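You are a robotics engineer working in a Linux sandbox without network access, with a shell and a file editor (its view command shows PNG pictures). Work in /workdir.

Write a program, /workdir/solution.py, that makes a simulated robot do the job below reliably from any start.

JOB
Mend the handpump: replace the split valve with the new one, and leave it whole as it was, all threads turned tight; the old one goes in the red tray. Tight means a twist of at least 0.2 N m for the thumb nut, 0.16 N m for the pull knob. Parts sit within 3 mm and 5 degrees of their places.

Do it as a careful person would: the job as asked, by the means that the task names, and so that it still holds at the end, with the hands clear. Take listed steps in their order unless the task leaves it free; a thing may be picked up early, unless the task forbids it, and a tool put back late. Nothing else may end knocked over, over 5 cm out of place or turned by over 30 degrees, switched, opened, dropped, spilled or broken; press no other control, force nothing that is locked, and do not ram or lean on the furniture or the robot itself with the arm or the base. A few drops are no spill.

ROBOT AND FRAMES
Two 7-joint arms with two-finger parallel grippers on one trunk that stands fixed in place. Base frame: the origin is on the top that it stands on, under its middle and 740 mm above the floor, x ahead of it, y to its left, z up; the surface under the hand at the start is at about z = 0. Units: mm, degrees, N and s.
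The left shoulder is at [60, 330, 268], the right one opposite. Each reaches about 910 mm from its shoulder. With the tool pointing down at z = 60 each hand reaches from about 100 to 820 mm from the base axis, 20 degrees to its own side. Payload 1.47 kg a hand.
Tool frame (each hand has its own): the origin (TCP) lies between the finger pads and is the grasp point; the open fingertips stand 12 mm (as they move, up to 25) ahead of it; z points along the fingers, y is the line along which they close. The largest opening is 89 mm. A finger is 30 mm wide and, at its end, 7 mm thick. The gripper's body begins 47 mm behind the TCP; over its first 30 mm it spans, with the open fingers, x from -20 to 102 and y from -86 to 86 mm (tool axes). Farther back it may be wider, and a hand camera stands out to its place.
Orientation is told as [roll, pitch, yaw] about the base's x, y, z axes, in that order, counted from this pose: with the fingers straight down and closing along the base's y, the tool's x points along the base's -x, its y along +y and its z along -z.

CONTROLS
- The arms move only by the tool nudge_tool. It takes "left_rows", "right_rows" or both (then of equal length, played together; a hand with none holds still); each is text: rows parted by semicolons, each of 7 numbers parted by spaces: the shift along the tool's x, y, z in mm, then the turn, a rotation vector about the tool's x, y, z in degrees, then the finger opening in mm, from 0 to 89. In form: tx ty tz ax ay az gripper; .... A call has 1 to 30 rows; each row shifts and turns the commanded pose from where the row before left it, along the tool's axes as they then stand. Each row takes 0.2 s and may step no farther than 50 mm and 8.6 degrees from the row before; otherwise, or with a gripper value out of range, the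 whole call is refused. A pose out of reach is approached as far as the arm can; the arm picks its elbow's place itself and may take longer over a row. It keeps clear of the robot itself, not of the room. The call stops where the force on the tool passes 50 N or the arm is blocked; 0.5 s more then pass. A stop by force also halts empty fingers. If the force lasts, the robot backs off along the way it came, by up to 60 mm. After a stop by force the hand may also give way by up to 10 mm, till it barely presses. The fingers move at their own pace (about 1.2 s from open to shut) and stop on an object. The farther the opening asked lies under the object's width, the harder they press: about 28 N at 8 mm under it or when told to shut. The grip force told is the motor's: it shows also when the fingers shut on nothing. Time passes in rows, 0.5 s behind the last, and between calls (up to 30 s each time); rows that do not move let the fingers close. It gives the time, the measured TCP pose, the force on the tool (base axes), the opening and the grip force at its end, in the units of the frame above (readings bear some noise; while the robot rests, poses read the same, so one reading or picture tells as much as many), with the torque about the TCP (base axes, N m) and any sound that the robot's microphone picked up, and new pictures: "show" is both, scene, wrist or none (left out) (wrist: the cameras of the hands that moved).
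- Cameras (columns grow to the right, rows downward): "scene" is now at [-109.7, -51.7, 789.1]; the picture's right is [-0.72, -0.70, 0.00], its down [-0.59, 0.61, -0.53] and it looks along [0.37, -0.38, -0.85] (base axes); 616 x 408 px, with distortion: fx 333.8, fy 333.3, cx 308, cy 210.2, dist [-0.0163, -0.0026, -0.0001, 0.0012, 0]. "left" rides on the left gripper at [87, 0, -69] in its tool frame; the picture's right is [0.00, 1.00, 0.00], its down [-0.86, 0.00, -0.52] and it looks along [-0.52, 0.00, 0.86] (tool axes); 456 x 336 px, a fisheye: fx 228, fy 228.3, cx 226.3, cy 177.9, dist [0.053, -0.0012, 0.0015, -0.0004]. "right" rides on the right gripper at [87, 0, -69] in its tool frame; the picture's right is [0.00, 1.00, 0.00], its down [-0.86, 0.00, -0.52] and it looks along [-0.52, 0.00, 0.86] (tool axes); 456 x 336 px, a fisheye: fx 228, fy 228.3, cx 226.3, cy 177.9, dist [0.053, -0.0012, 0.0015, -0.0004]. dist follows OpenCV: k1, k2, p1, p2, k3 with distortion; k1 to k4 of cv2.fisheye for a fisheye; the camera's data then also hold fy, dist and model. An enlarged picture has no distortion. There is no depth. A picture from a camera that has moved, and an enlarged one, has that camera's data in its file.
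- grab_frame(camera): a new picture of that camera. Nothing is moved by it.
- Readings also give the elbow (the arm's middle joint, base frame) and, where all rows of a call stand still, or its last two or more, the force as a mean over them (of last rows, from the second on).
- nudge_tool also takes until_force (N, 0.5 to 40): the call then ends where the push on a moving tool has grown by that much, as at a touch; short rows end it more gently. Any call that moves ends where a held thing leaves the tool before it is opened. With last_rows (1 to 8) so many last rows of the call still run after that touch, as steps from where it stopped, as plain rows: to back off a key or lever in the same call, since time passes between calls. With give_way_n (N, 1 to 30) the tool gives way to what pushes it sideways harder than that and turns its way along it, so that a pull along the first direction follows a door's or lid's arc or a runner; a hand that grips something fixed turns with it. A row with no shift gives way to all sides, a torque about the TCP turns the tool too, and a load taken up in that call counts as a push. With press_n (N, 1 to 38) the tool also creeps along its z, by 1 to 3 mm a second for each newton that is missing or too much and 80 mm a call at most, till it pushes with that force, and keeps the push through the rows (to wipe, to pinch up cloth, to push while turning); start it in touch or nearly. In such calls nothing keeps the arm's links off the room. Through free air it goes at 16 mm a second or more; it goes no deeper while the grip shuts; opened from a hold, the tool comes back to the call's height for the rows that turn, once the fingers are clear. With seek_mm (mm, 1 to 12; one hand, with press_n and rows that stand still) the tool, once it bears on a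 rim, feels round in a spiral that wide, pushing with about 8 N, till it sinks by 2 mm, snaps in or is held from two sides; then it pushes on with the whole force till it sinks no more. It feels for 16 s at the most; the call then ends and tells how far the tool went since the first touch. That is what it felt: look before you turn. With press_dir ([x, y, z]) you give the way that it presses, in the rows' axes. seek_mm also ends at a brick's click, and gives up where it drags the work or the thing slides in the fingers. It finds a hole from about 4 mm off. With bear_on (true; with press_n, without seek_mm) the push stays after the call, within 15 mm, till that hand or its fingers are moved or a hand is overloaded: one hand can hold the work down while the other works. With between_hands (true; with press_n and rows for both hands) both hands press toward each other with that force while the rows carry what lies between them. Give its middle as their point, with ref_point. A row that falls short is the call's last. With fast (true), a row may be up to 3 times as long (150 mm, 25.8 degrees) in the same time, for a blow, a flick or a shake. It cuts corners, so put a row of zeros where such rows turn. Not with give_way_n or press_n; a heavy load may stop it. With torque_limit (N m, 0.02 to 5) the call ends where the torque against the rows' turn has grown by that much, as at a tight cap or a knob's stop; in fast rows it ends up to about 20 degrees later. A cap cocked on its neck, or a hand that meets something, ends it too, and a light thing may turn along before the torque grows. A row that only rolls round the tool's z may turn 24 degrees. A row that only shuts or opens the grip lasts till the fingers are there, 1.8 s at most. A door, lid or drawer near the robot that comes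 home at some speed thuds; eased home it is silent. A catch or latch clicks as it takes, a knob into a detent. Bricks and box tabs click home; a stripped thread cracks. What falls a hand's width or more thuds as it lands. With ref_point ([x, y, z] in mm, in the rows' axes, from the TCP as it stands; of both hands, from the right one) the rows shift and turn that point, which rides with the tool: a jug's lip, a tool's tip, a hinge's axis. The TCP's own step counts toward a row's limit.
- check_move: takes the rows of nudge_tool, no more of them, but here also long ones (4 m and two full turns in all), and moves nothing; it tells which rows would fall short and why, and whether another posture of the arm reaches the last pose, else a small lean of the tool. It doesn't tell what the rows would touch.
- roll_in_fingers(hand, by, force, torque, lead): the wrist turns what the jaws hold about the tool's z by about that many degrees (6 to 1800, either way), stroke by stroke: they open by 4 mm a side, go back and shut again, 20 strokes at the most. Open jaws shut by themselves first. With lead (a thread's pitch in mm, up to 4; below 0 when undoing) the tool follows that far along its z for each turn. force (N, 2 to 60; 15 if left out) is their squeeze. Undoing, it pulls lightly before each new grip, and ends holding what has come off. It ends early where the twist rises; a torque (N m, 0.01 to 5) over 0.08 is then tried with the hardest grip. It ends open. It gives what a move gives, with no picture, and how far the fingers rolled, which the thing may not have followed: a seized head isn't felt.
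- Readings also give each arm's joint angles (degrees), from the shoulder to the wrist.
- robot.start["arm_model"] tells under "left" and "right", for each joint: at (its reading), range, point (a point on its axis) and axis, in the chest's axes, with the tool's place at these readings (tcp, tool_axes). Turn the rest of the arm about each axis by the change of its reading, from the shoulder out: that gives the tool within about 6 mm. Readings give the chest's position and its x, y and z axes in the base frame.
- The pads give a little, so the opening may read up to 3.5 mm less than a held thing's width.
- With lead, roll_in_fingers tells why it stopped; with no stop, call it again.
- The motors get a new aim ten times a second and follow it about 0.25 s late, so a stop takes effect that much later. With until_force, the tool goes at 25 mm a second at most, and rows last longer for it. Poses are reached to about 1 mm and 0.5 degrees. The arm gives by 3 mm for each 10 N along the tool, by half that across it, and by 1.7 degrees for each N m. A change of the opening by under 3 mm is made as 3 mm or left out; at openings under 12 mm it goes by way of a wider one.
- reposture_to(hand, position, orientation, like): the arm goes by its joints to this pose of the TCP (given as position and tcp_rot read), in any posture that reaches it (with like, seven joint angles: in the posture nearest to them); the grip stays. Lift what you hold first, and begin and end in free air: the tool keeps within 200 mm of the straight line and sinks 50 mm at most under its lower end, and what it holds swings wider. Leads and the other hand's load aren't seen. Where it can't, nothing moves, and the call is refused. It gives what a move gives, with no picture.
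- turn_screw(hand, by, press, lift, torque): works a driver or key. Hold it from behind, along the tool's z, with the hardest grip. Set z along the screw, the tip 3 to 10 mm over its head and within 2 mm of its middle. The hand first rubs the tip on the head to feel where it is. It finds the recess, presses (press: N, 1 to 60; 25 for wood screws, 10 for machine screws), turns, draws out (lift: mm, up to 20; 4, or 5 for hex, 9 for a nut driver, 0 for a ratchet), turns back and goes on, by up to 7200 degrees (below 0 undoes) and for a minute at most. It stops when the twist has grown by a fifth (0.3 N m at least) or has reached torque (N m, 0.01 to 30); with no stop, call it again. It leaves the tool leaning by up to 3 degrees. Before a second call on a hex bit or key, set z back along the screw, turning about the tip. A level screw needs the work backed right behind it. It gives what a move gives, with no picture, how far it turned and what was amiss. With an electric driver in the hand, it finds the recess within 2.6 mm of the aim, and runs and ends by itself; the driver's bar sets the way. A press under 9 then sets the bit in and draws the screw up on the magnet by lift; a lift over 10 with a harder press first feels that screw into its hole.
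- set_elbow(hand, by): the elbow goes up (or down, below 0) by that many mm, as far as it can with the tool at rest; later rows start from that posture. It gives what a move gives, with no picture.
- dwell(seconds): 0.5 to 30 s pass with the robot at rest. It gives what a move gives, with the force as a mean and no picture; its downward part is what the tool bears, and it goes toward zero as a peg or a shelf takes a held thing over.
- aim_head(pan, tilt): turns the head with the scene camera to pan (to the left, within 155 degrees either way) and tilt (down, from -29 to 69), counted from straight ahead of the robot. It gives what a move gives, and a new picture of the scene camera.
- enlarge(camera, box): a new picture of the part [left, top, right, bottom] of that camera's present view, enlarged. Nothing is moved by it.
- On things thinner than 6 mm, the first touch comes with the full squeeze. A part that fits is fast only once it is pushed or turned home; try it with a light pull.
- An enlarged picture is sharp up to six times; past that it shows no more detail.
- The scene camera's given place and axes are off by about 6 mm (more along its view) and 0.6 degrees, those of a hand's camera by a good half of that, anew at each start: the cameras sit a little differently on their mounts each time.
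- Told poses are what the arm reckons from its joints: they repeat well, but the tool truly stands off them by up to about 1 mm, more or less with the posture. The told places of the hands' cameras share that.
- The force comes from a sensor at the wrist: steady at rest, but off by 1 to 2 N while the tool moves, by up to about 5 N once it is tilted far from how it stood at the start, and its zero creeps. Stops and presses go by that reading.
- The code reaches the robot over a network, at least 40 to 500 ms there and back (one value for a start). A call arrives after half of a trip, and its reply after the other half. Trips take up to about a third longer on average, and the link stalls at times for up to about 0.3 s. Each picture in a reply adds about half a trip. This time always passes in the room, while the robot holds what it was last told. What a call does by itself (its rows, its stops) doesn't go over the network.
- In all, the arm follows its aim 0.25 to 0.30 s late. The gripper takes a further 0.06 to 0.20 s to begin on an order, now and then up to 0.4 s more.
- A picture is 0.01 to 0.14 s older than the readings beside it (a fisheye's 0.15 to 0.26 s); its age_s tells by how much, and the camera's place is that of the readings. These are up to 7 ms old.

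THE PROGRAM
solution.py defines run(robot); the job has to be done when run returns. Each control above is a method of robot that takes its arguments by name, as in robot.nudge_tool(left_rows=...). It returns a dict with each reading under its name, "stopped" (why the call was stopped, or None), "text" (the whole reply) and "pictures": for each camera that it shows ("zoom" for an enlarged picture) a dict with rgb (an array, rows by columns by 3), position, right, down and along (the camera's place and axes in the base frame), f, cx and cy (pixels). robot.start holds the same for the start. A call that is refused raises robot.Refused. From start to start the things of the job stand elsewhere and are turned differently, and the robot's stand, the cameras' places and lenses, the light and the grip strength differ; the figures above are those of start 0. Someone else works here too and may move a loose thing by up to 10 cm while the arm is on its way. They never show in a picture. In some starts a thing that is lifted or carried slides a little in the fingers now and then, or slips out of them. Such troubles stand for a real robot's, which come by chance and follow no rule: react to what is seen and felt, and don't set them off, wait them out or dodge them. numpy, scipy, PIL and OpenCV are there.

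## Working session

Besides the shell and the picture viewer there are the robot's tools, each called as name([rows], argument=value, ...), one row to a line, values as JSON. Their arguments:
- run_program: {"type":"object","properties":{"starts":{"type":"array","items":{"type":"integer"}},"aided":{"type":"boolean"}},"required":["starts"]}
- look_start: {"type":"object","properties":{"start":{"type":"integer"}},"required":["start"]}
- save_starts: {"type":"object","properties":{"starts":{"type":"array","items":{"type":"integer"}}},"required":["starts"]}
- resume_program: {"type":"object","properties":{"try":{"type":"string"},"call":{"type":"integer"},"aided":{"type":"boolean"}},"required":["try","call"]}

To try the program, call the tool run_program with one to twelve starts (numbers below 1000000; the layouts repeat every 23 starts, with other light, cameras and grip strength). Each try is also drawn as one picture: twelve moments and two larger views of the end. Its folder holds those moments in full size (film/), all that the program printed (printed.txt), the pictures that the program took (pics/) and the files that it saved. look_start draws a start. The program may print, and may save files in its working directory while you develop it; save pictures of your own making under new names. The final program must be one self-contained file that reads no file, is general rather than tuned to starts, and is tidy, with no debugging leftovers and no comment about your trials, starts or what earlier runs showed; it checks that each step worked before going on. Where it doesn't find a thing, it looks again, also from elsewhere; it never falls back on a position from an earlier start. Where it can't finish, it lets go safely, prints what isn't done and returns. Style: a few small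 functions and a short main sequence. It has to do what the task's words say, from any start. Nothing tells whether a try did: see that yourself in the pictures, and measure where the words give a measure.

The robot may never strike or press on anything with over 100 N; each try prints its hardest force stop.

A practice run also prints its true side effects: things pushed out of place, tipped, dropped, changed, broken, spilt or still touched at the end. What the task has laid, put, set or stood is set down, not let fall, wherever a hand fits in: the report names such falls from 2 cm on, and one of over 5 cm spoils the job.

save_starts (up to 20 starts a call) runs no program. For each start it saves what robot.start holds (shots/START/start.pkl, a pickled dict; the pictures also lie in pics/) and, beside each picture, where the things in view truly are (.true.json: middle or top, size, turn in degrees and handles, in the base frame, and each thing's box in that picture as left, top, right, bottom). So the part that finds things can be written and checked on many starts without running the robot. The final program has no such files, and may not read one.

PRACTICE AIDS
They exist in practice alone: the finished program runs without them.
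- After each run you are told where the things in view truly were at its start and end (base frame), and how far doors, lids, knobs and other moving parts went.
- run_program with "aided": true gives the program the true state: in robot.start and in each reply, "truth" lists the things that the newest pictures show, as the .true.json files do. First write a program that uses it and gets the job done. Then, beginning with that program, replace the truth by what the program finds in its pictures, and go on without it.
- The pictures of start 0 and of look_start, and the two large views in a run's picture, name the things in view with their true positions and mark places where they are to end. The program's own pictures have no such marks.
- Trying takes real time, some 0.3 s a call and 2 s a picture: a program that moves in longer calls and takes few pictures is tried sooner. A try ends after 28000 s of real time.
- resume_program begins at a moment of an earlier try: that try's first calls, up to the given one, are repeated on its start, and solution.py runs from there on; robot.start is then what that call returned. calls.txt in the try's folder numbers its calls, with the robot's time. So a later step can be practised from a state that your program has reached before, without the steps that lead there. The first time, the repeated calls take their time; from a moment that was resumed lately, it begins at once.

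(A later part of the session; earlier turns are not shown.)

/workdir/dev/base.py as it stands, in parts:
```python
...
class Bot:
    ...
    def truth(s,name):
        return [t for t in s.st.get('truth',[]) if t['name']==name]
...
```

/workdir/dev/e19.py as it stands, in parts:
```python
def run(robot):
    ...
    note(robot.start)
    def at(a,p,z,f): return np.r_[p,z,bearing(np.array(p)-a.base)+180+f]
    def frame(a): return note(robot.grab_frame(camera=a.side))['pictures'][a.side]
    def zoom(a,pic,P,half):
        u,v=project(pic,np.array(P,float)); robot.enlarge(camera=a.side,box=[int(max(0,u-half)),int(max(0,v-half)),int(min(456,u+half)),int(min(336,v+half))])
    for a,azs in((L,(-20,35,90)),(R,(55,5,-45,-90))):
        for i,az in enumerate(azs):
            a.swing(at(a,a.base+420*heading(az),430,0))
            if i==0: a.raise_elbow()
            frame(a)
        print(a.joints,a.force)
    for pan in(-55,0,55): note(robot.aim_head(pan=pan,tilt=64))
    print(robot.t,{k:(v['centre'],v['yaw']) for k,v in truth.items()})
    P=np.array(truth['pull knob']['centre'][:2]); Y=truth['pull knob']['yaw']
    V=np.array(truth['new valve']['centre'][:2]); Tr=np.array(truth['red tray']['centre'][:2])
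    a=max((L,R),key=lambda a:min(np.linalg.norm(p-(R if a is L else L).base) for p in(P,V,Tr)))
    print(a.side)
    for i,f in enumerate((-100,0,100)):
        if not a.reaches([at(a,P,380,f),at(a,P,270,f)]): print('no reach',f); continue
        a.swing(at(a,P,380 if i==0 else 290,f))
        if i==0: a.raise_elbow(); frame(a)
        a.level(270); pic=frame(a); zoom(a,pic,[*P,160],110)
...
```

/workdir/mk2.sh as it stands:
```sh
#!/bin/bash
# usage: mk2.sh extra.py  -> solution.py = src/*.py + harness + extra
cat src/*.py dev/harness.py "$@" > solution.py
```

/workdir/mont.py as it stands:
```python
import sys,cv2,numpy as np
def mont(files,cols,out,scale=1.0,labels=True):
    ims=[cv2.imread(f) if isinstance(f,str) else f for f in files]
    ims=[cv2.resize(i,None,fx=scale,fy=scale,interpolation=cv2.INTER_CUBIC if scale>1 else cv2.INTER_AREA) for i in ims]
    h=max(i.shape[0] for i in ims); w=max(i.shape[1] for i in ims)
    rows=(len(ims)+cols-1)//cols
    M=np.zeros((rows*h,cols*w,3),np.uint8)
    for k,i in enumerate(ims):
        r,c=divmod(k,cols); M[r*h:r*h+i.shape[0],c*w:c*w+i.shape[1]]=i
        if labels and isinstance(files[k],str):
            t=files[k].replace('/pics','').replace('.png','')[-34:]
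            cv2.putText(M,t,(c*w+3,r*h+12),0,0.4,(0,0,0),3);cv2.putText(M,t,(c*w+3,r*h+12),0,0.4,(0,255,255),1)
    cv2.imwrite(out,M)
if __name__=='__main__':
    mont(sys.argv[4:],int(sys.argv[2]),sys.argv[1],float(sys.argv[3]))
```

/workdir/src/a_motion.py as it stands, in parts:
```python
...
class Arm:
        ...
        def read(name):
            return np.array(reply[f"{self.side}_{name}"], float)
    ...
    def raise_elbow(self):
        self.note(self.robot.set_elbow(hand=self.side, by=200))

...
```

run_program(starts=[0,1,2,3,4,5,6,7,8,9,10,11], aided=true)

```text
start 0: the program ran to its end; ended at 96 s after 51 calls; force stops 0; side effects: none; picture: runs/024_start0/film.png
truly, at the start (base frame, mm): new valve middle [251.0, -476.0, 10.0], turned -101.0 degrees; pump barrel middle [177.0, -205.0, 62.0], turned -45.0 degrees; spout head middle [161.0, -220.0, 111.0], turned -45.0 degrees; red gasket middle [177.0, -205.0, 136.0], turned -45.0 degrees; guide plate middle [177.0, -205.0, 151.0], turned -45.0 degrees; thumb nut middle [140.0, -168.0, 155.0], turned -45.0 degrees; thumb nut middle [214.0, -242.0, 155.0], turned -45.0 degrees; pull knob middle [177.0, -205.0, 197.0], turned -45.0 degrees; red tray top [403.0, -403.0, 4.0], turned -45.0 degrees; red tray middle [403.0, -403.0, 12.0], turned -45.0 degrees; leaflet middle [224.0, 45.0, 133.0], turned -41.0 degrees
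truly, at the end (base frame, mm): new valve middle [251.0, -476.0, 10.0], turned -101.0 degrees; pump barrel middle [177.0, -205.0, 62.0], turned -45.0 degrees; spout head middle [161.0, -220.0, 111.0], turned -45.0 degrees; red gasket middle [177.0, -205.0, 136.0], turned -45.0 degrees; guide plate middle [177.0, -205.0, 151.0], turned -45.0 degrees; thumb nut middle [140.0, -168.0, 155.0], turned -45.0 degrees; thumb nut middle [214.0, -242.0, 155.0], turned -45.0 degrees; pull knob middle [177.0, -205.0, 197.0], turned -45.0 degrees; red tray top [403.0, -403.0, 4.0], turned -45.0 degrees; red tray middle [403.0, -403.0, 12.0], turned -45.0 degrees
[-22.4 -16.8 -54.6  92.  -14.   97.5  12.5] [ 0.2 -0.2  0.3]
[-11.8 -21.9 -59.9  91.6 -19.3  99.4  16.9] [-0.2  0.1  0. ]
36.8 {'new valve': ([251.0, -476.0, 10.0], -101.0), 'pump barrel': ([177.0, -205.0, 62.0], -45.0), 'spout head': ([161.0, -220.0, 111.0], -45.0), 'red gasket': ([177.0, -205.0, 136.0], -45.0), 'guide plate': ([177.0, -205.0, 151.0], -45.0), 'thumb nut': ([214.0, -242.0, 155.0], -45.0), 'pull knob': ([177.0, -205.0, 197.0], -45.0), 'red tray': ([403.0, -403.0, 12.0], -45.0), 'leaflet': ([248.0, 44.0, 133.0], -45.0)}
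right
95.5 {'new valve': ([251.0, -476.0, 10.0], -101.0), 'red tray': ([403.0, -403.0, 12.0], -45.0)} 108.18706107139587

start 1: the program ran to its end; ended at 88 s after 52 calls; force stops 0; side effects: none; picture: runs/024_start1/film.png
truly, at the start (base frame, mm): new valve middle [369.0, -388.0, 10.0], turned -61.0 degrees; pump barrel middle [247.0, -276.0, 62.0], turned -45.0 degrees; spout head middle [232.0, -291.0, 111.0], turned -45.0 degrees; red gasket middle [247.0, -276.0, 136.0], turned -45.0 degrees; guide plate middle [247.0, -276.0, 151.0], turned -45.0 degrees; thumb nut middle [211.0, -239.0, 155.0], turned -45.0 degrees; thumb nut middle [284.0, -313.0, 155.0], turned -45.0 degrees; pull knob middle [247.0, -276.0, 197.0], turned -45.0 degrees; red tray top [245.0, -476.0, 4.0], turned -92.0 degrees; leaflet middle [286.0, -74.0, 133.0], turned -45.0 degrees; red tray middle [245.0, -476.0, 12.0], turned -92.0 degrees
truly, at the end (base frame, mm): new valve middle [369.0, -388.0, 10.0], turned -61.0 degrees; pump barrel middle [247.0, -276.0, 62.0], turned -45.0 degrees; spout head middle [232.0, -291.0, 111.0], turned -45.0 degrees; red gasket middle [247.0, -276.0, 136.0], turned -45.0 degrees; guide plate middle [247.0, -276.0, 151.0], turned -45.0 degrees; thumb nut middle [211.0, -239.0, 155.0], turned -45.0 degrees; thumb nut middle [284.0, -313.0, 155.0], turned -45.0 degrees; pull knob middle [247.0, -276.0, 197.0], turned -45.0 degrees; red tray top [245.0, -476.0, 4.0], turned -92.0 degrees; red tray middle [245.0, -476.0, 12.0], turned -92.0 degrees
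[-19.1 -17.7 -56.9  91.8 -14.9  97.9  13.1] [ 0.4  0.3 -0.1]
[-65.   -8.9 -21.9  92.2  -3.4  96.    3. ] [0.6 0.1 0. ]
37.2 {'new valve': ([369.0, -388.0, 10.0], -61.0), 'pump barrel': ([247.0, -276.0, 62.0], -45.0), 'spout head': ([232.0, -291.0, 111.0], -45.0), 'red gasket': ([247.0, -276.0, 136.0], -45.0), 'guide plate': ([247.0, -276.0, 151.0], -45.0), 'thumb nut': ([284.0, -313.0, 155.0], -45.0), 'pull knob': ([247.0, -276.0, 197.0], -45.0), 'red tray': ([245.0, -476.0, 12.0], -92.0), 'leaflet': ([286.0, -74.0, 133.0], -45.0), 'pump plunger': ([247.0, -276.0, 115.0], -45.0)}
right
87.7 {'new valve': ([369.0, -388.0, 10.0], -61.0), 'red tray': ([245.0, -476.0, 12.0], -92.0)} 103.43331599235535

start 2: the program ran to its end; ended at 89 s after 51 calls; force stops 0; side effects: none; picture: runs/024_start2/film.png
truly, at the start (base frame, mm): new valve middle [230.0, -87.0, 10.0], turned 90.0 degrees; pump barrel middle [180.0, 30.0, 62.0], turned -90.0 degrees; spout head middle [158.0, 30.0, 111.0], turned -90.0 degrees; red gasket middle [180.0, 30.0, 136.0], turned -90.0 degrees; guide plate middle [180.0, 30.0, 151.0], turned -90.0 degrees; thumb nut middle [180.0, 82.0, 155.0], turned -90.0 degrees; thumb nut middle [180.0, -22.0, 155.0], turned -90.0 degrees; pull knob middle [180.0, 30.0, 197.0], turned -90.0 degrees; red tray top [111.0, -170.0, 4.0], turned -10.0 degrees; leaflet middle [445.0, 280.0, 133.0], turned -83.0 degrees
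truly, at the end (base frame, mm): new valve middle [230.0, -87.0, 10.0], turned 90.0 degrees; pump barrel middle [180.0, 30.0, 62.0], turned -90.0 degrees; spout head middle [158.0, 30.0, 111.0], turned -90.0 degrees; red gasket middle [180.0, 30.0, 136.0], turned -90.0 degrees; guide plate middle [180.0, 30.0, 151.0], turned -90.0 degrees; thumb nut middle [180.0, 82.0, 155.0], turned -90.0 degrees; thumb nut middle [180.0, -22.0, 155.0], turned -90.0 degrees; pull knob middle [180.0, 30.0, 197.0], turned -90.0 degrees; red tray top [111.0, -170.0, 4.0], turned -10.0 degrees; red tray middle [111.0, -170.0, 12.0], turned -10.0 degrees; end wall middle [128.0, 651.0, 53.0], turned -90.0 degrees; entrance gate middle [2.0, 760.0, 32.0], turned -90.0 degrees; white long wall middle [192.0, 739.0, 53.0], turned -180.0 degrees; yellow front wall middle [192.0, 697.0, 53.0], turned -180.0 degrees; feeder tub middle [6.0, 620.0, 47.0], turned 0.0 degrees; comb frame middle [220.0, 582.0, 60.0], turned -90.0 degrees
[ -5.2 -26.5 -62.   91.1 -23.6 101.1  20.8] [-0.1  0.2  0.3]
[ -9.5 -23.3 -60.8  91.3 -20.6  99.9  18. ] [ 0.3 -0.1  0.1]
35.3 {'new valve': ([230.0, -87.0, 10.0], 90.0), 'pump barrel': ([180.0, 30.0, 62.0], -90.0), 'spout head': ([158.0, 30.0, 111.0], -90.0), 'red gasket': ([180.0, 30.0, 136.0], -90.0), 'guide plate': ([180.0, 30.0, 151.0], -90.0), 'thumb nut': ([180.0, -22.0, 155.0], -90.0), 'pull knob': ([180.0, 30.0, 197.0], -90.0), 'red tray': ([111.0, -170.0, 4.0], -10.0), 'leaflet': ([445.0, 280.0, 133.0], -83.0), 'comb frame': ([220.0, 582.0, 60.0], -90.0), 'end wall': ([256.0, 651.0, 53.0], -90.0), 'entrance gate': ([2.0, 760.0, 32.0], -90.0), 'white long wall': ([192.0, 739.0, 53.0], -180.0), 'yellow front wall': ([192.0, 697.0, 53.0], -180.0), 'feeder tub':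 ([6.0, 620.0, 47.0], 0.0), 'queen excluder': ([108.0, 528.0, 54.0], 0.0)}
right
89.3 {'new valve': ([230.0, -87.0, 10.0], 90.0), 'red tray': ([111.0, -170.0, 12.0], -10.0)} 101.98844957351685

start 3: the program ran to its end; ended at 88 s after 51 calls; force stops 0; side effects: none; picture: runs/024_start3/film.png
truly, at the start (base frame, mm): new valve middle [450.0, 71.0, 10.0], turned -32.0 degrees; pump barrel middle [134.0, -35.0, 62.0], turned 45.0 degrees; spout head middle [150.0, -51.0, 111.0], turned 45.0 degrees; red gasket middle [134.0, -35.0, 136.0], turned 45.0 degrees; guide plate middle [134.0, -35.0, 151.0], turned 45.0 degrees; thumb nut middle [98.0, -72.0, 155.0], turned 45.0 degrees; thumb nut middle [171.0, 1.0, 155.0], turned 45.0 degrees; pull knob middle [134.0, -35.0, 197.0], turned 45.0 degrees; red tray top [308.0, 83.0, 4.0], turned -45.0 degrees; red tray middle [308.0, 83.0, 12.0], turned -45.0 degrees
truly, at the end (base frame, mm): new valve middle [450.0, 71.0, 10.0], turned -32.0 degrees; pump barrel middle [134.0, -35.0, 62.0], turned 45.0 degrees; spout head middle [150.0, -51.0, 111.0], turned 45.0 degrees; red gasket middle [134.0, -35.0, 136.0], turned 45.0 degrees; guide plate middle [134.0, -35.0, 151.0], turned 45.0 degrees; thumb nut middle [98.0, -72.0, 155.0], turned 45.0 degrees; thumb nut middle [171.0, 1.0, 155.0], turned 45.0 degrees; pull knob middle [134.0, -35.0, 197.0], turned 45.0 degrees; red tray top [308.0, 83.0, 4.0], turned -45.0 degrees; red tray middle [308.0, 83.0, 12.0], turned -45.0 degrees
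[-18.2 -18.6 -57.2  91.8 -15.6  98.1  13.9] [0.2 0.  0.2]
[ -7.6 -24.4 -61.5  91.2 -21.8 100.2  19. ] [ 0.1 -0.1  0.2]
34.5 {'new valve': ([450.0, 71.0, 10.0], -32.0), 'pump barrel': ([134.0, -35.0, 62.0], 45.0), 'spout head': ([150.0, -51.0, 111.0], 45.0), 'red gasket': ([134.0, -35.0, 136.0], 45.0), 'guide plate': ([134.0, -35.0, 151.0], 45.0), 'thumb nut': ([171.0, 1.0, 155.0], 45.0), 'pull knob': ([134.0, -35.0, 197.0], 45.0), 'red tray': ([308.0, 83.0, 12.0], -45.0)}
right
87.9 {'new valve': ([450.0, 71.0, 10.0], -32.0), 'red tray': ([308.0, 83.0, 12.0], -45.0)} 101.14355564117432

start 4: the program ran to its end; ended at 83 s after 52 calls; force stops 0; side effects: none; picture: runs/024_start4/film.png
truly, at the start (base frame, mm): new valve middle [212.0, -429.0, 10.0], turned -165.0 degrees; pump barrel middle [247.0, -276.0, 62.0], turned -45.0 degrees; spout head middle [232.0, -291.0, 111.0], turned -45.0 degrees; red gasket middle [247.0, -276.0, 136.0], turned -45.0 degrees; guide plate middle [247.0, -276.0, 151.0], turned -45.0 degrees; thumb nut middle [211.0, -239.0, 155.0], turned -45.0 degrees; thumb nut middle [284.0, -313.0, 155.0], turned -45.0 degrees; pull knob middle [247.0, -276.0, 197.0], turned -45.0 degrees; red tray top [397.0, -409.0, 4.0], turned 180.0 degrees; leaflet middle [296.0, -47.0, 133.0], turned -42.0 degrees
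truly, at the end (base frame, mm): new valve middle [212.0, -429.0, 10.0], turned -165.0 degrees; pump barrel middle [247.0, -276.0, 62.0], turned -45.0 degrees; spout head middle [232.0, -291.0, 111.0], turned -45.0 degrees; red gasket middle [247.0, -276.0, 136.0], turned -45.0 degrees; guide plate middle [247.0, -276.0, 151.0], turned -45.0 degrees; thumb nut middle [211.0, -239.0, 155.0], turned -45.0 degrees; thumb nut middle [284.0, -313.0, 155.0], turned -45.0 degrees; pull knob middle [247.0, -276.0, 197.0], turned -45.0 degrees; red tray top [397.0, -409.0, 4.0], turned 180.0 degrees; red tray middle [397.0, -409.0, 12.0], turned 180.0 degrees; leaflet middle [296.0, -47.0, 133.0], turned -42.0 degrees
[-20.1 -17.5 -56.4  92.  -14.4  97.5  12.7] [0.  0.2 0. ]
[-61.3  -9.4 -25.1  92.8  -3.9  95.5   3.6] [0.2 0.  0. ]
35.1 {'new valve': ([212.0, -429.0, 10.0], -165.0), 'pump barrel': ([247.0, -276.0, 62.0], -45.0), 'spout head': ([232.0, -291.0, 111.0], -45.0), 'red gasket': ([247.0, -276.0, 136.0], -45.0), 'guide plate': ([247.0, -276.0, 151.0], -45.0), 'thumb nut': ([284.0, -313.0, 155.0], -45.0), 'pull knob': ([247.0, -276.0, 197.0], -45.0), 'red tray': ([397.0, -409.0, 12.0], 180.0), 'leaflet': ([296.0, -47.0, 133.0], -42.0)}
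right
83.3 {'new valve': ([212.0, -429.0, 10.0], -165.0), 'red tray': ([397.0, -409.0, 12.0], 180.0)} 100.54029655456543

start 5: the program ran to its end; ended at 87 s after 51 calls; force stops 0; side effects: none; picture: runs/024_start5/film.png
truly, at the start (base frame, mm): new valve middle [278.0, -328.0, 10.0], turned -148.0 degrees; pump barrel middle [177.0, -205.0, 62.0], turned -45.0 degrees; spout head middle [161.0, -220.0, 111.0], turned -45.0 degrees; red gasket middle [177.0, -205.0, 136.0], turned -45.0 degrees; guide plate middle [177.0, -205.0, 151.0], turned -45.0 degrees; thumb nut middle [140.0, -168.0, 155.0], turned -45.0 degrees; thumb nut middle [214.0, -242.0, 155.0], turned -45.0 degrees; pull knob middle [177.0, -205.0, 197.0], turned -45.0 degrees; red tray top [248.0, -537.0, 4.0], turned 123.0 degrees; leaflet middle [230.0, 43.0, 133.0], turned -36.0 degrees
truly, at the end (base frame, mm): new valve middle [278.0, -328.0, 10.0], turned -148.0 degrees; pump barrel middle [177.0, -205.0, 62.0], turned -45.0 degrees; spout head middle [161.0, -220.0, 111.0], turned -45.0 degrees; red gasket middle [177.0, -205.0, 136.0], turned -45.0 degrees; guide plate middle [177.0, -205.0, 151.0], turned -45.0 degrees; thumb nut middle [140.0, -168.0, 155.0], turned -45.0 degrees; thumb nut middle [214.0, -242.0, 155.0], turned -45.0 degrees; pull knob middle [177.0, -205.0, 197.0], turned -45.0 degrees; red tray top [248.0, -537.0, 4.0], turned 123.0 degrees; red tray middle [248.0, -537.0, 12.0], turned 123.0 degrees
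[-24.2 -15.6 -54.   91.8 -12.3  97.2  11.1] [0.2 0.  0. ]
[ 14.3 -46.  -58.9  88.4 -41.9 112.9  36. ] [ 0.1 -0.2 -0.2]
34.1 {'new valve': ([278.0, -328.0, 10.0], -148.0), 'pump barrel': ([177.0, -205.0, 62.0], -45.0), 'spout head': ([161.0, -220.0, 111.0], -45.0), 'red gasket': ([177.0, -205.0, 136.0], -45.0), 'guide plate': ([177.0, -205.0, 151.0], -45.0), 'thumb nut': ([214.0, -242.0, 155.0], -45.0), 'pull knob': ([177.0, -205.0, 197.0], -45.0), 'red tray': ([248.0, -537.0, 12.0], 123.0), 'leaflet': ([254.0, 38.0, 133.0], -40.0)}
right
87.4 {'new valve': ([278.0, -328.0, 10.0], -148.0), 'red tray': ([248.0, -537.0, 12.0], 123.0)} 102.23786854743958

start 6: the program ran to its end; ended at 83 s after 53 calls; force stops 0; side effects: none; picture: runs/024_start6/film.png
truly, at the start (base frame, mm): new valve middle [434.0, 7.0, 10.0], turned 126.0 degrees; pump barrel middle [64.0, -106.0, 62.0], turned 45.0 degrees; pump plunger middle [64.0, -106.0, 115.0], turned 45.0 degrees; spout head middle [79.0, -121.0, 111.0], turned 45.0 degrees; red gasket middle [64.0, -106.0, 136.0], turned 45.0 degrees; guide plate middle [64.0, -106.0, 151.0], turned 45.0 degrees; thumb nut middle [27.0, -143.0, 155.0], turned 45.0 degrees; thumb nut middle [100.0, -69.0, 155.0], turned 45.0 degrees; pull knob middle [64.0, -106.0, 197.0], turned 45.0 degrees; red tray top [238.0, 29.0, 4.0], turned 118.0 degrees
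truly, at the end (base frame, mm): new valve middle [434.0, 7.0, 10.0], turned 126.0 degrees; pump barrel middle [64.0, -106.0, 62.0], turned 45.0 degrees; spout head middle [79.0, -121.0, 111.0], turned 45.0 degrees; guide plate middle [64.0, -106.0, 151.0], turned 45.0 degrees; thumb nut middle [27.0, -143.0, 155.0], turned 45.0 degrees; thumb nut middle [100.0, -69.0, 155.0], turned 45.0 degrees; pull knob middle [64.0, -106.0, 197.0], turned 45.0 degrees; red tray top [238.0, 29.0, 4.0], turned 118.0 degrees; red tray middle [238.0, 29.0, 12.0], turned 118.0 degrees
[-18.2 -18.5 -57.1  91.8 -15.5  98.1  13.6] [-0.1  0.   0. ]
[-62.6  -9.1 -24.1  92.5  -3.5  95.7   3.2] [-0.1  0.3  0.2]
33.7 {'new valve': ([434.0, 7.0, 10.0], 126.0), 'pump barrel': ([64.0, -106.0, 62.0], 45.0), 'pump plunger': ([64.0, -106.0, 115.0], 45.0), 'spout head': ([79.0, -121.0, 111.0], 45.0), 'red gasket': ([64.0, -106.0, 136.0], 45.0), 'guide plate': ([64.0, -106.0, 151.0], 45.0), 'thumb nut': ([100.0, -69.0, 155.0], 45.0), 'pull knob': ([64.0, -106.0, 197.0], 45.0), 'red tray': ([238.0, 29.0, 12.0], 118.0)}
right
82.8 {'new valve': ([434.0, 7.0, 10.0], 126.0), 'red tray': ([238.0, 29.0, 12.0], 118.0)} 99.6903064250946

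start 7: the program ran to its end; ended at 80 s after 51 calls; force stops 0; side effects: none; picture: runs/024_start7/film.png
truly, at the start (base frame, mm): new valve middle [367.0, -513.0, 10.0], turned -99.0 degrees; pump barrel middle [177.0, -205.0, 62.0], turned -45.0 degrees; pump plunger middle [177.0, -205.0, 115.0], turned -45.0 degrees; spout head middle [161.0, -220.0, 111.0], turned -45.0 degrees; red gasket middle [177.0, -205.0, 136.0], turned -45.0 degrees; guide plate middle [177.0, -205.0, 151.0], turned -45.0 degrees; thumb nut middle [140.0, -168.0, 155.0], turned -45.0 degrees; thumb nut middle [214.0, -242.0, 155.0], turned -45.0 degrees; pull knob middle [177.0, -205.0, 197.0], turned -45.0 degrees; red tray top [295.0, -370.0, 4.0], turned -139.0 degrees; leaflet middle [219.0, 40.0, 133.0], turned -43.0 degrees; red tray middle [295.0, -370.0, 12.0], turned -139.0 degrees
truly, at the end (base frame, mm): new valve middle [367.0, -513.0, 10.0], turned -99.0 degrees; pump barrel middle [177.0, -205.0, 62.0], turned -45.0 degrees; spout head middle [161.0, -220.0, 111.0], turned -45.0 degrees; red gasket middle [177.0, -205.0, 136.0], turned -45.0 degrees; guide plate middle [177.0, -205.0, 151.0], turned -45.0 degrees; thumb nut middle [140.0, -168.0, 155.0], turned -45.0 degrees; thumb nut middle [214.0, -242.0, 155.0], turned -45.0 degrees; pull knob middle [177.0, -205.0, 197.0], turned -45.0 degrees; red tray top [295.0, -370.0, 4.0], turned -139.0 degrees; red tray middle [295.0, -370.0, 12.0], turned -139.0 degrees
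[-18.5 -18.7 -56.7  92.1 -15.8  97.7  14.2] [0.  0.3 0.3]
[  9.  -39.9 -61.2  89.3 -36.3 108.7  31.2] [-0.3 -0.4  0.3]
31.6 {'new valve': ([367.0, -513.0, 10.0], -99.0), 'pump barrel': ([177.0, -205.0, 62.0], -45.0), 'pump plunger': ([177.0, -205.0, 115.0], -45.0), 'spout head': ([161.0, -220.0, 111.0], -45.0), 'red gasket': ([177.0, -205.0, 136.0], -45.0), 'guide plate': ([177.0, -205.0, 151.0], -45.0), 'thumb nut': ([214.0, -242.0, 155.0], -45.0), 'pull knob': ([177.0, -205.0, 197.0], -45.0), 'red tray': ([295.0, -370.0, 12.0], -139.0), 'leaflet': ([239.0, 39.0, 133.0], -46.0)}
right
79.7 {'new valve': ([367.0, -513.0, 10.0], -99.0), 'red tray': ([295.0, -370.0, 12.0], -139.0)} 100.24740839004517

start 8: the program ran to its end; ended at 86 s after 51 calls; force stops 0; side effects: none; picture: runs/024_start8/film.png
truly, at the start (base frame, mm): new valve middle [243.0, -522.0, 10.0], turned -153.0 degrees; pump barrel middle [247.0, -276.0, 62.0], turned -45.0 degrees; spout head middle [232.0, -291.0, 111.0], turned -45.0 degrees; red gasket middle [247.0, -276.0, 136.0], turned -45.0 degrees; guide plate middle [247.0, -276.0, 151.0], turned -45.0 degrees; thumb nut middle [211.0, -239.0, 155.0], turned -45.0 degrees; thumb nut middle [284.0, -313.0, 155.0], turned -45.0 degrees; pull knob middle [247.0, -276.0, 197.0], turned -45.0 degrees; red tray top [377.0, -441.0, 4.0], turned -143.0 degrees; leaflet middle [287.0, -42.0, 133.0], turned -41.0 degrees
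truly, at the end (base frame, mm): new valve middle [243.0, -522.0, 10.0], turned -153.0 degrees; pump barrel middle [247.0, -276.0, 62.0], turned -45.0 degrees; spout head middle [232.0, -291.0, 111.0], turned -45.0 degrees; red gasket middle [247.0, -276.0, 136.0], turned -45.0 degrees; guide plate middle [247.0, -276.0, 151.0], turned -45.0 degrees; thumb nut middle [211.0, -239.0, 155.0], turned -45.0 degrees; thumb nut middle [284.0, -313.0, 155.0], turned -45.0 degrees; pull knob middle [247.0, -276.0, 197.0], turned -45.0 degrees; red tray top [377.0, -441.0, 4.0], turned -143.0 degrees; red tray middle [377.0, -441.0, 12.0], turned -143.0 degrees
[-16.7 -19.5 -57.7  91.9 -16.9  98.3  14.7] [0.1 0.  0.2]
[-17.5 -18.9 -57.6  91.9 -15.8  98.   13.9] [0.4 0.  0.3]
33.7 {'new valve': ([243.0, -522.0, 10.0], -153.0), 'pump barrel': ([247.0, -276.0, 62.0], -45.0), 'spout head': ([232.0, -291.0, 111.0], -45.0), 'red gasket': ([247.0, -276.0, 136.0], -45.0), 'guide plate': ([247.0, -276.0, 151.0], -45.0), 'thumb nut': ([211.0, -239.0, 155.0], -45.0), 'pull knob': ([247.0, -276.0, 197.0], -45.0), 'red tray': ([377.0, -441.0, 4.0], -143.0), 'leaflet': ([287.0, -42.0, 133.0], -41.0)}
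right
85.8 {'new valve': ([243.0, -522.0, 10.0], -153.0), 'red tray': ([377.0, -441.0, 12.0], -143.0)} 101.13690161705017

start 9: the program ran to its end; ended at 90 s after 52 calls; force stops 0; side effects: none; picture: runs/024_start9/film.png
truly, at the start (base frame, mm): new valve middle [267.0, -523.0, 10.0], turned -179.0 degrees; pump barrel middle [177.0, -205.0, 62.0], turned -45.0 degrees; spout head middle [161.0, -220.0, 111.0], turned -45.0 degrees; red gasket middle [177.0, -205.0, 136.0], turned -45.0 degrees; guide plate middle [177.0, -205.0, 151.0], turned -45.0 degrees; thumb nut middle [140.0, -168.0, 155.0], turned -45.0 degrees; thumb nut middle [214.0, -242.0, 155.0], turned -45.0 degrees; pull knob middle [177.0, -205.0, 197.0], turned -45.0 degrees; red tray top [286.0, -334.0, 4.0], turned -157.0 degrees; leaflet middle [222.0, 43.0, 133.0], turned -48.0 degrees
truly, at the end (base frame, mm): new valve middle [267.0, -523.0, 10.0], turned -179.0 degrees; pump barrel middle [177.0, -205.0, 62.0], turned -45.0 degrees; spout head middle [161.0, -220.0, 111.0], turned -45.0 degrees; red gasket middle [177.0, -205.0, 136.0], turned -45.0 degrees; guide plate middle [177.0, -205.0, 151.0], turned -45.0 degrees; thumb nut middle [140.0, -168.0, 155.0], turned -45.0 degrees; thumb nut middle [214.0, -242.0, 155.0], turned -45.0 degrees; pull knob middle [177.0, -205.0, 197.0], turned -45.0 degrees; red tray top [286.0, -334.0, 4.0], turned -157.0 degrees; red tray middle [286.0, -334.0, 12.0], turned -157.0 degrees
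[-27.7 -15.  -51.3  92.2 -11.9  97.   10.4] [ 0.4 -0.1 -0.2]
[-58.3  -9.5 -27.8  92.5  -4.2  95.9   3.7] [-0.1  0.   0. ]
36.9 {'new valve': ([267.0, -523.0, 10.0], -179.0), 'pump barrel': ([177.0, -205.0, 62.0], -45.0), 'spout head': ([161.0, -220.0, 111.0], -45.0), 'red gasket': ([177.0, -205.0, 136.0], -45.0), 'guide plate': ([177.0, -205.0, 151.0], -45.0), 'thumb nut': ([214.0, -242.0, 155.0], -45.0), 'pull knob': ([177.0, -205.0, 197.0], -45.0), 'red tray': ([286.0, -334.0, 4.0], -157.0), 'leaflet': ([240.0, 46.0, 133.0], -51.0)}
right
90.1 {'new valve': ([267.0, -523.0, 10.0], -179.0), 'red tray': ([286.0, -334.0, 12.0], -157.0)} 114.52689814567566

start 10: the program ran to its end; ended at 92 s after 52 calls; force stops 0; side effects: none; picture: runs/024_start10/film.png
truly, at the start (base frame, mm): new valve middle [221.0, -476.0, 10.0], turned 9.0 degrees; pump barrel middle [247.0, -276.0, 62.0], turned -45.0 degrees; spout head middle [232.0, -291.0, 111.0], turned -45.0 degrees; red gasket middle [247.0, -276.0, 136.0], turned -45.0 degrees; guide plate middle [247.0, -276.0, 151.0], turned -45.0 degrees; thumb nut middle [211.0, -239.0, 155.0], turned -45.0 degrees; thumb nut middle [284.0, -313.0, 155.0], turned -45.0 degrees; pull knob middle [247.0, -276.0, 197.0], turned -45.0 degrees; red tray top [474.0, -474.0, 4.0], turned -45.0 degrees; leaflet middle [252.0, -3.0, 133.0], turned -39.0 degrees
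truly, at the end (base frame, mm): new valve middle [221.0, -476.0, 10.0], turned 9.0 degrees; pump barrel middle [247.0, -276.0, 62.0], turned -45.0 degrees; spout head middle [232.0, -291.0, 111.0], turned -45.0 degrees; red gasket middle [247.0, -276.0, 136.0], turned -45.0 degrees; guide plate middle [247.0, -276.0, 151.0], turned -45.0 degrees; thumb nut middle [211.0, -239.0, 155.0], turned -45.0 degrees; thumb nut middle [284.0, -313.0, 155.0], turned -45.0 degrees; pull knob middle [247.0, -276.0, 197.0], turned -45.0 degrees; red tray top [474.0, -474.0, 4.0], turned -45.0 degrees; red tray middle [474.0, -474.0, 12.0], turned -45.0 degrees
[-14.9 -19.9 -59.   91.7 -17.1  98.6  14.9] [-0.7  0.1  0.1]
[-64.   -9.2 -22.8  92.6  -3.6  95.6   3.2] [-0.3 -0.3 -0.7]
38.3 {'new valve': ([221.0, -476.0, 10.0], 9.0), 'pump barrel': ([247.0, -276.0, 62.0], -45.0), 'spout head': ([232.0, -291.0, 111.0], -45.0), 'red gasket': ([247.0, -276.0, 136.0], -45.0), 'guide plate': ([247.0, -276.0, 151.0], -45.0), 'thumb nut': ([284.0, -313.0, 155.0], -45.0), 'pull knob': ([247.0, -276.0, 197.0], -45.0), 'red tray': ([474.0, -474.0, 4.0], -45.0), 'leaflet': ([252.0, -3.0, 133.0], -39.0)}
right
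92.3 {'new valve': ([221.0, -476.0, 10.0], 9.0), 'red tray': ([474.0, -474.0, 12.0], -45.0)} 105.85980820655823

start 11: the program ran to its end; ended at 78 s after 51 calls; force stops 0; side effects: none; picture: runs/024_start11/film.png
truly, at the start (base frame, mm): new valve middle [421.0, 56.0, 10.0], turned -3.0 degrees; pump barrel middle [134.0, -35.0, 62.0], turned 45.0 degrees; spout head middle [150.0, -51.0, 111.0], turned 45.0 degrees; red gasket middle [134.0, -35.0, 136.0], turned 45.0 degrees; guide plate middle [134.0, -35.0, 151.0], turned 45.0 degrees; thumb nut middle [98.0, -72.0, 155.0], turned 45.0 degrees; thumb nut middle [171.0, 1.0, 155.0], turned 45.0 degrees; pull knob middle [134.0, -35.0, 197.0], turned 45.0 degrees; red tray top [262.0, 96.0, 4.0], turned -163.0 degrees
truly, at the end (base frame, mm): new valve middle [421.0, 56.0, 10.0], turned -3.0 degrees; pump barrel middle [134.0, -35.0, 62.0], turned 45.0 degrees; spout head middle [150.0, -51.0, 111.0], turned 45.0 degrees; guide plate middle [134.0, -35.0, 151.0], turned 45.0 degrees; thumb nut middle [98.0, -72.0, 155.0], turned 45.0 degrees; thumb nut middle [171.0, 1.0, 155.0], turned 45.0 degrees; pull knob middle [134.0, -35.0, 197.0], turned 45.0 degrees; red tray top [262.0, 96.0, 4.0], turned -163.0 degrees; red tray middle [262.0, 96.0, 12.0], turned -163.0 degrees
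[-25.7 -15.3 -52.9  92.  -12.2  97.2  10.9] [ 0.2 -0.2  0.1]
[  6.6 -38.6 -61.1  90.1 -34.6 107.1  30.3] [ 0.  -0.1  0.3]
30.8 {'new valve': ([421.0, 56.0, 10.0], -3.0), 'pump barrel': ([134.0, -35.0, 62.0], 45.0), 'spout head': ([150.0, -51.0, 111.0], 45.0), 'red gasket': ([134.0, -35.0, 136.0], 45.0), 'guide plate': ([134.0, -35.0, 151.0], 45.0), 'thumb nut': ([171.0, 1.0, 155.0], 45.0), 'pull knob': ([134.0, -35.0, 197.0], 45.0), 'red tray': ([262.0, 96.0, 12.0], -163.0)}
right
78.0 {'new valve': ([421.0, 56.0, 10.0], -3.0), 'red tray': ([262.0, 96.0, 12.0], -163.0)} 95.59519982337952
```

```bash
cd /workdir; python3 - <<'E'
s=open('dev/e19.py').read()
s=s.replace("        print(a.joints,a.force)\n","        a.raise_elbow()\n").replace("    print(robot.t,{k:(v['centre'],v['yaw']) for k,v in truth.items()})\n","")
s=s[:s.index("    print(robot.t,{k:")]
open('dev/e19.py','w').write(s)
E
./mk2.sh dev/e19.py; ls runs/024_start0/pics; python3 mont.py view/a.png 5 0.85 $(ls runs/024_start0/pics/*.png | tail -n +4)
```

```text
000_left.json
000_left.png
000_right.json
000_right.png
000_scene.json
000_scene.png
004_left.json
004_left.png
006_left.json
006_left.png
009_left.json
009_left.png
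013_right.json
013_right.png
015_right.json
015_right.png
018_right.json
018_right.png
021_right.json
021_right.png
022_scene.json
022_scene.png
023_scene.json
023_scene.png
024_scene.json
024_scene.png
029_right.json
029_right.png
031_right.json
031_right.png
032_zoom.json
032_zoom.png
037_right.json
037_right.png
038_zoom.json
038_zoom.png
043_right.json
043_right.png
044_zoom.json
044_zoom.png
049_right.json
049_right.png
052_right.json
052_right.png
053_zoom.json
053_zoom.png
058_right.json
058_right.png
061_right.json
061_right.png
062_zoom.json
062_zoom.png
```

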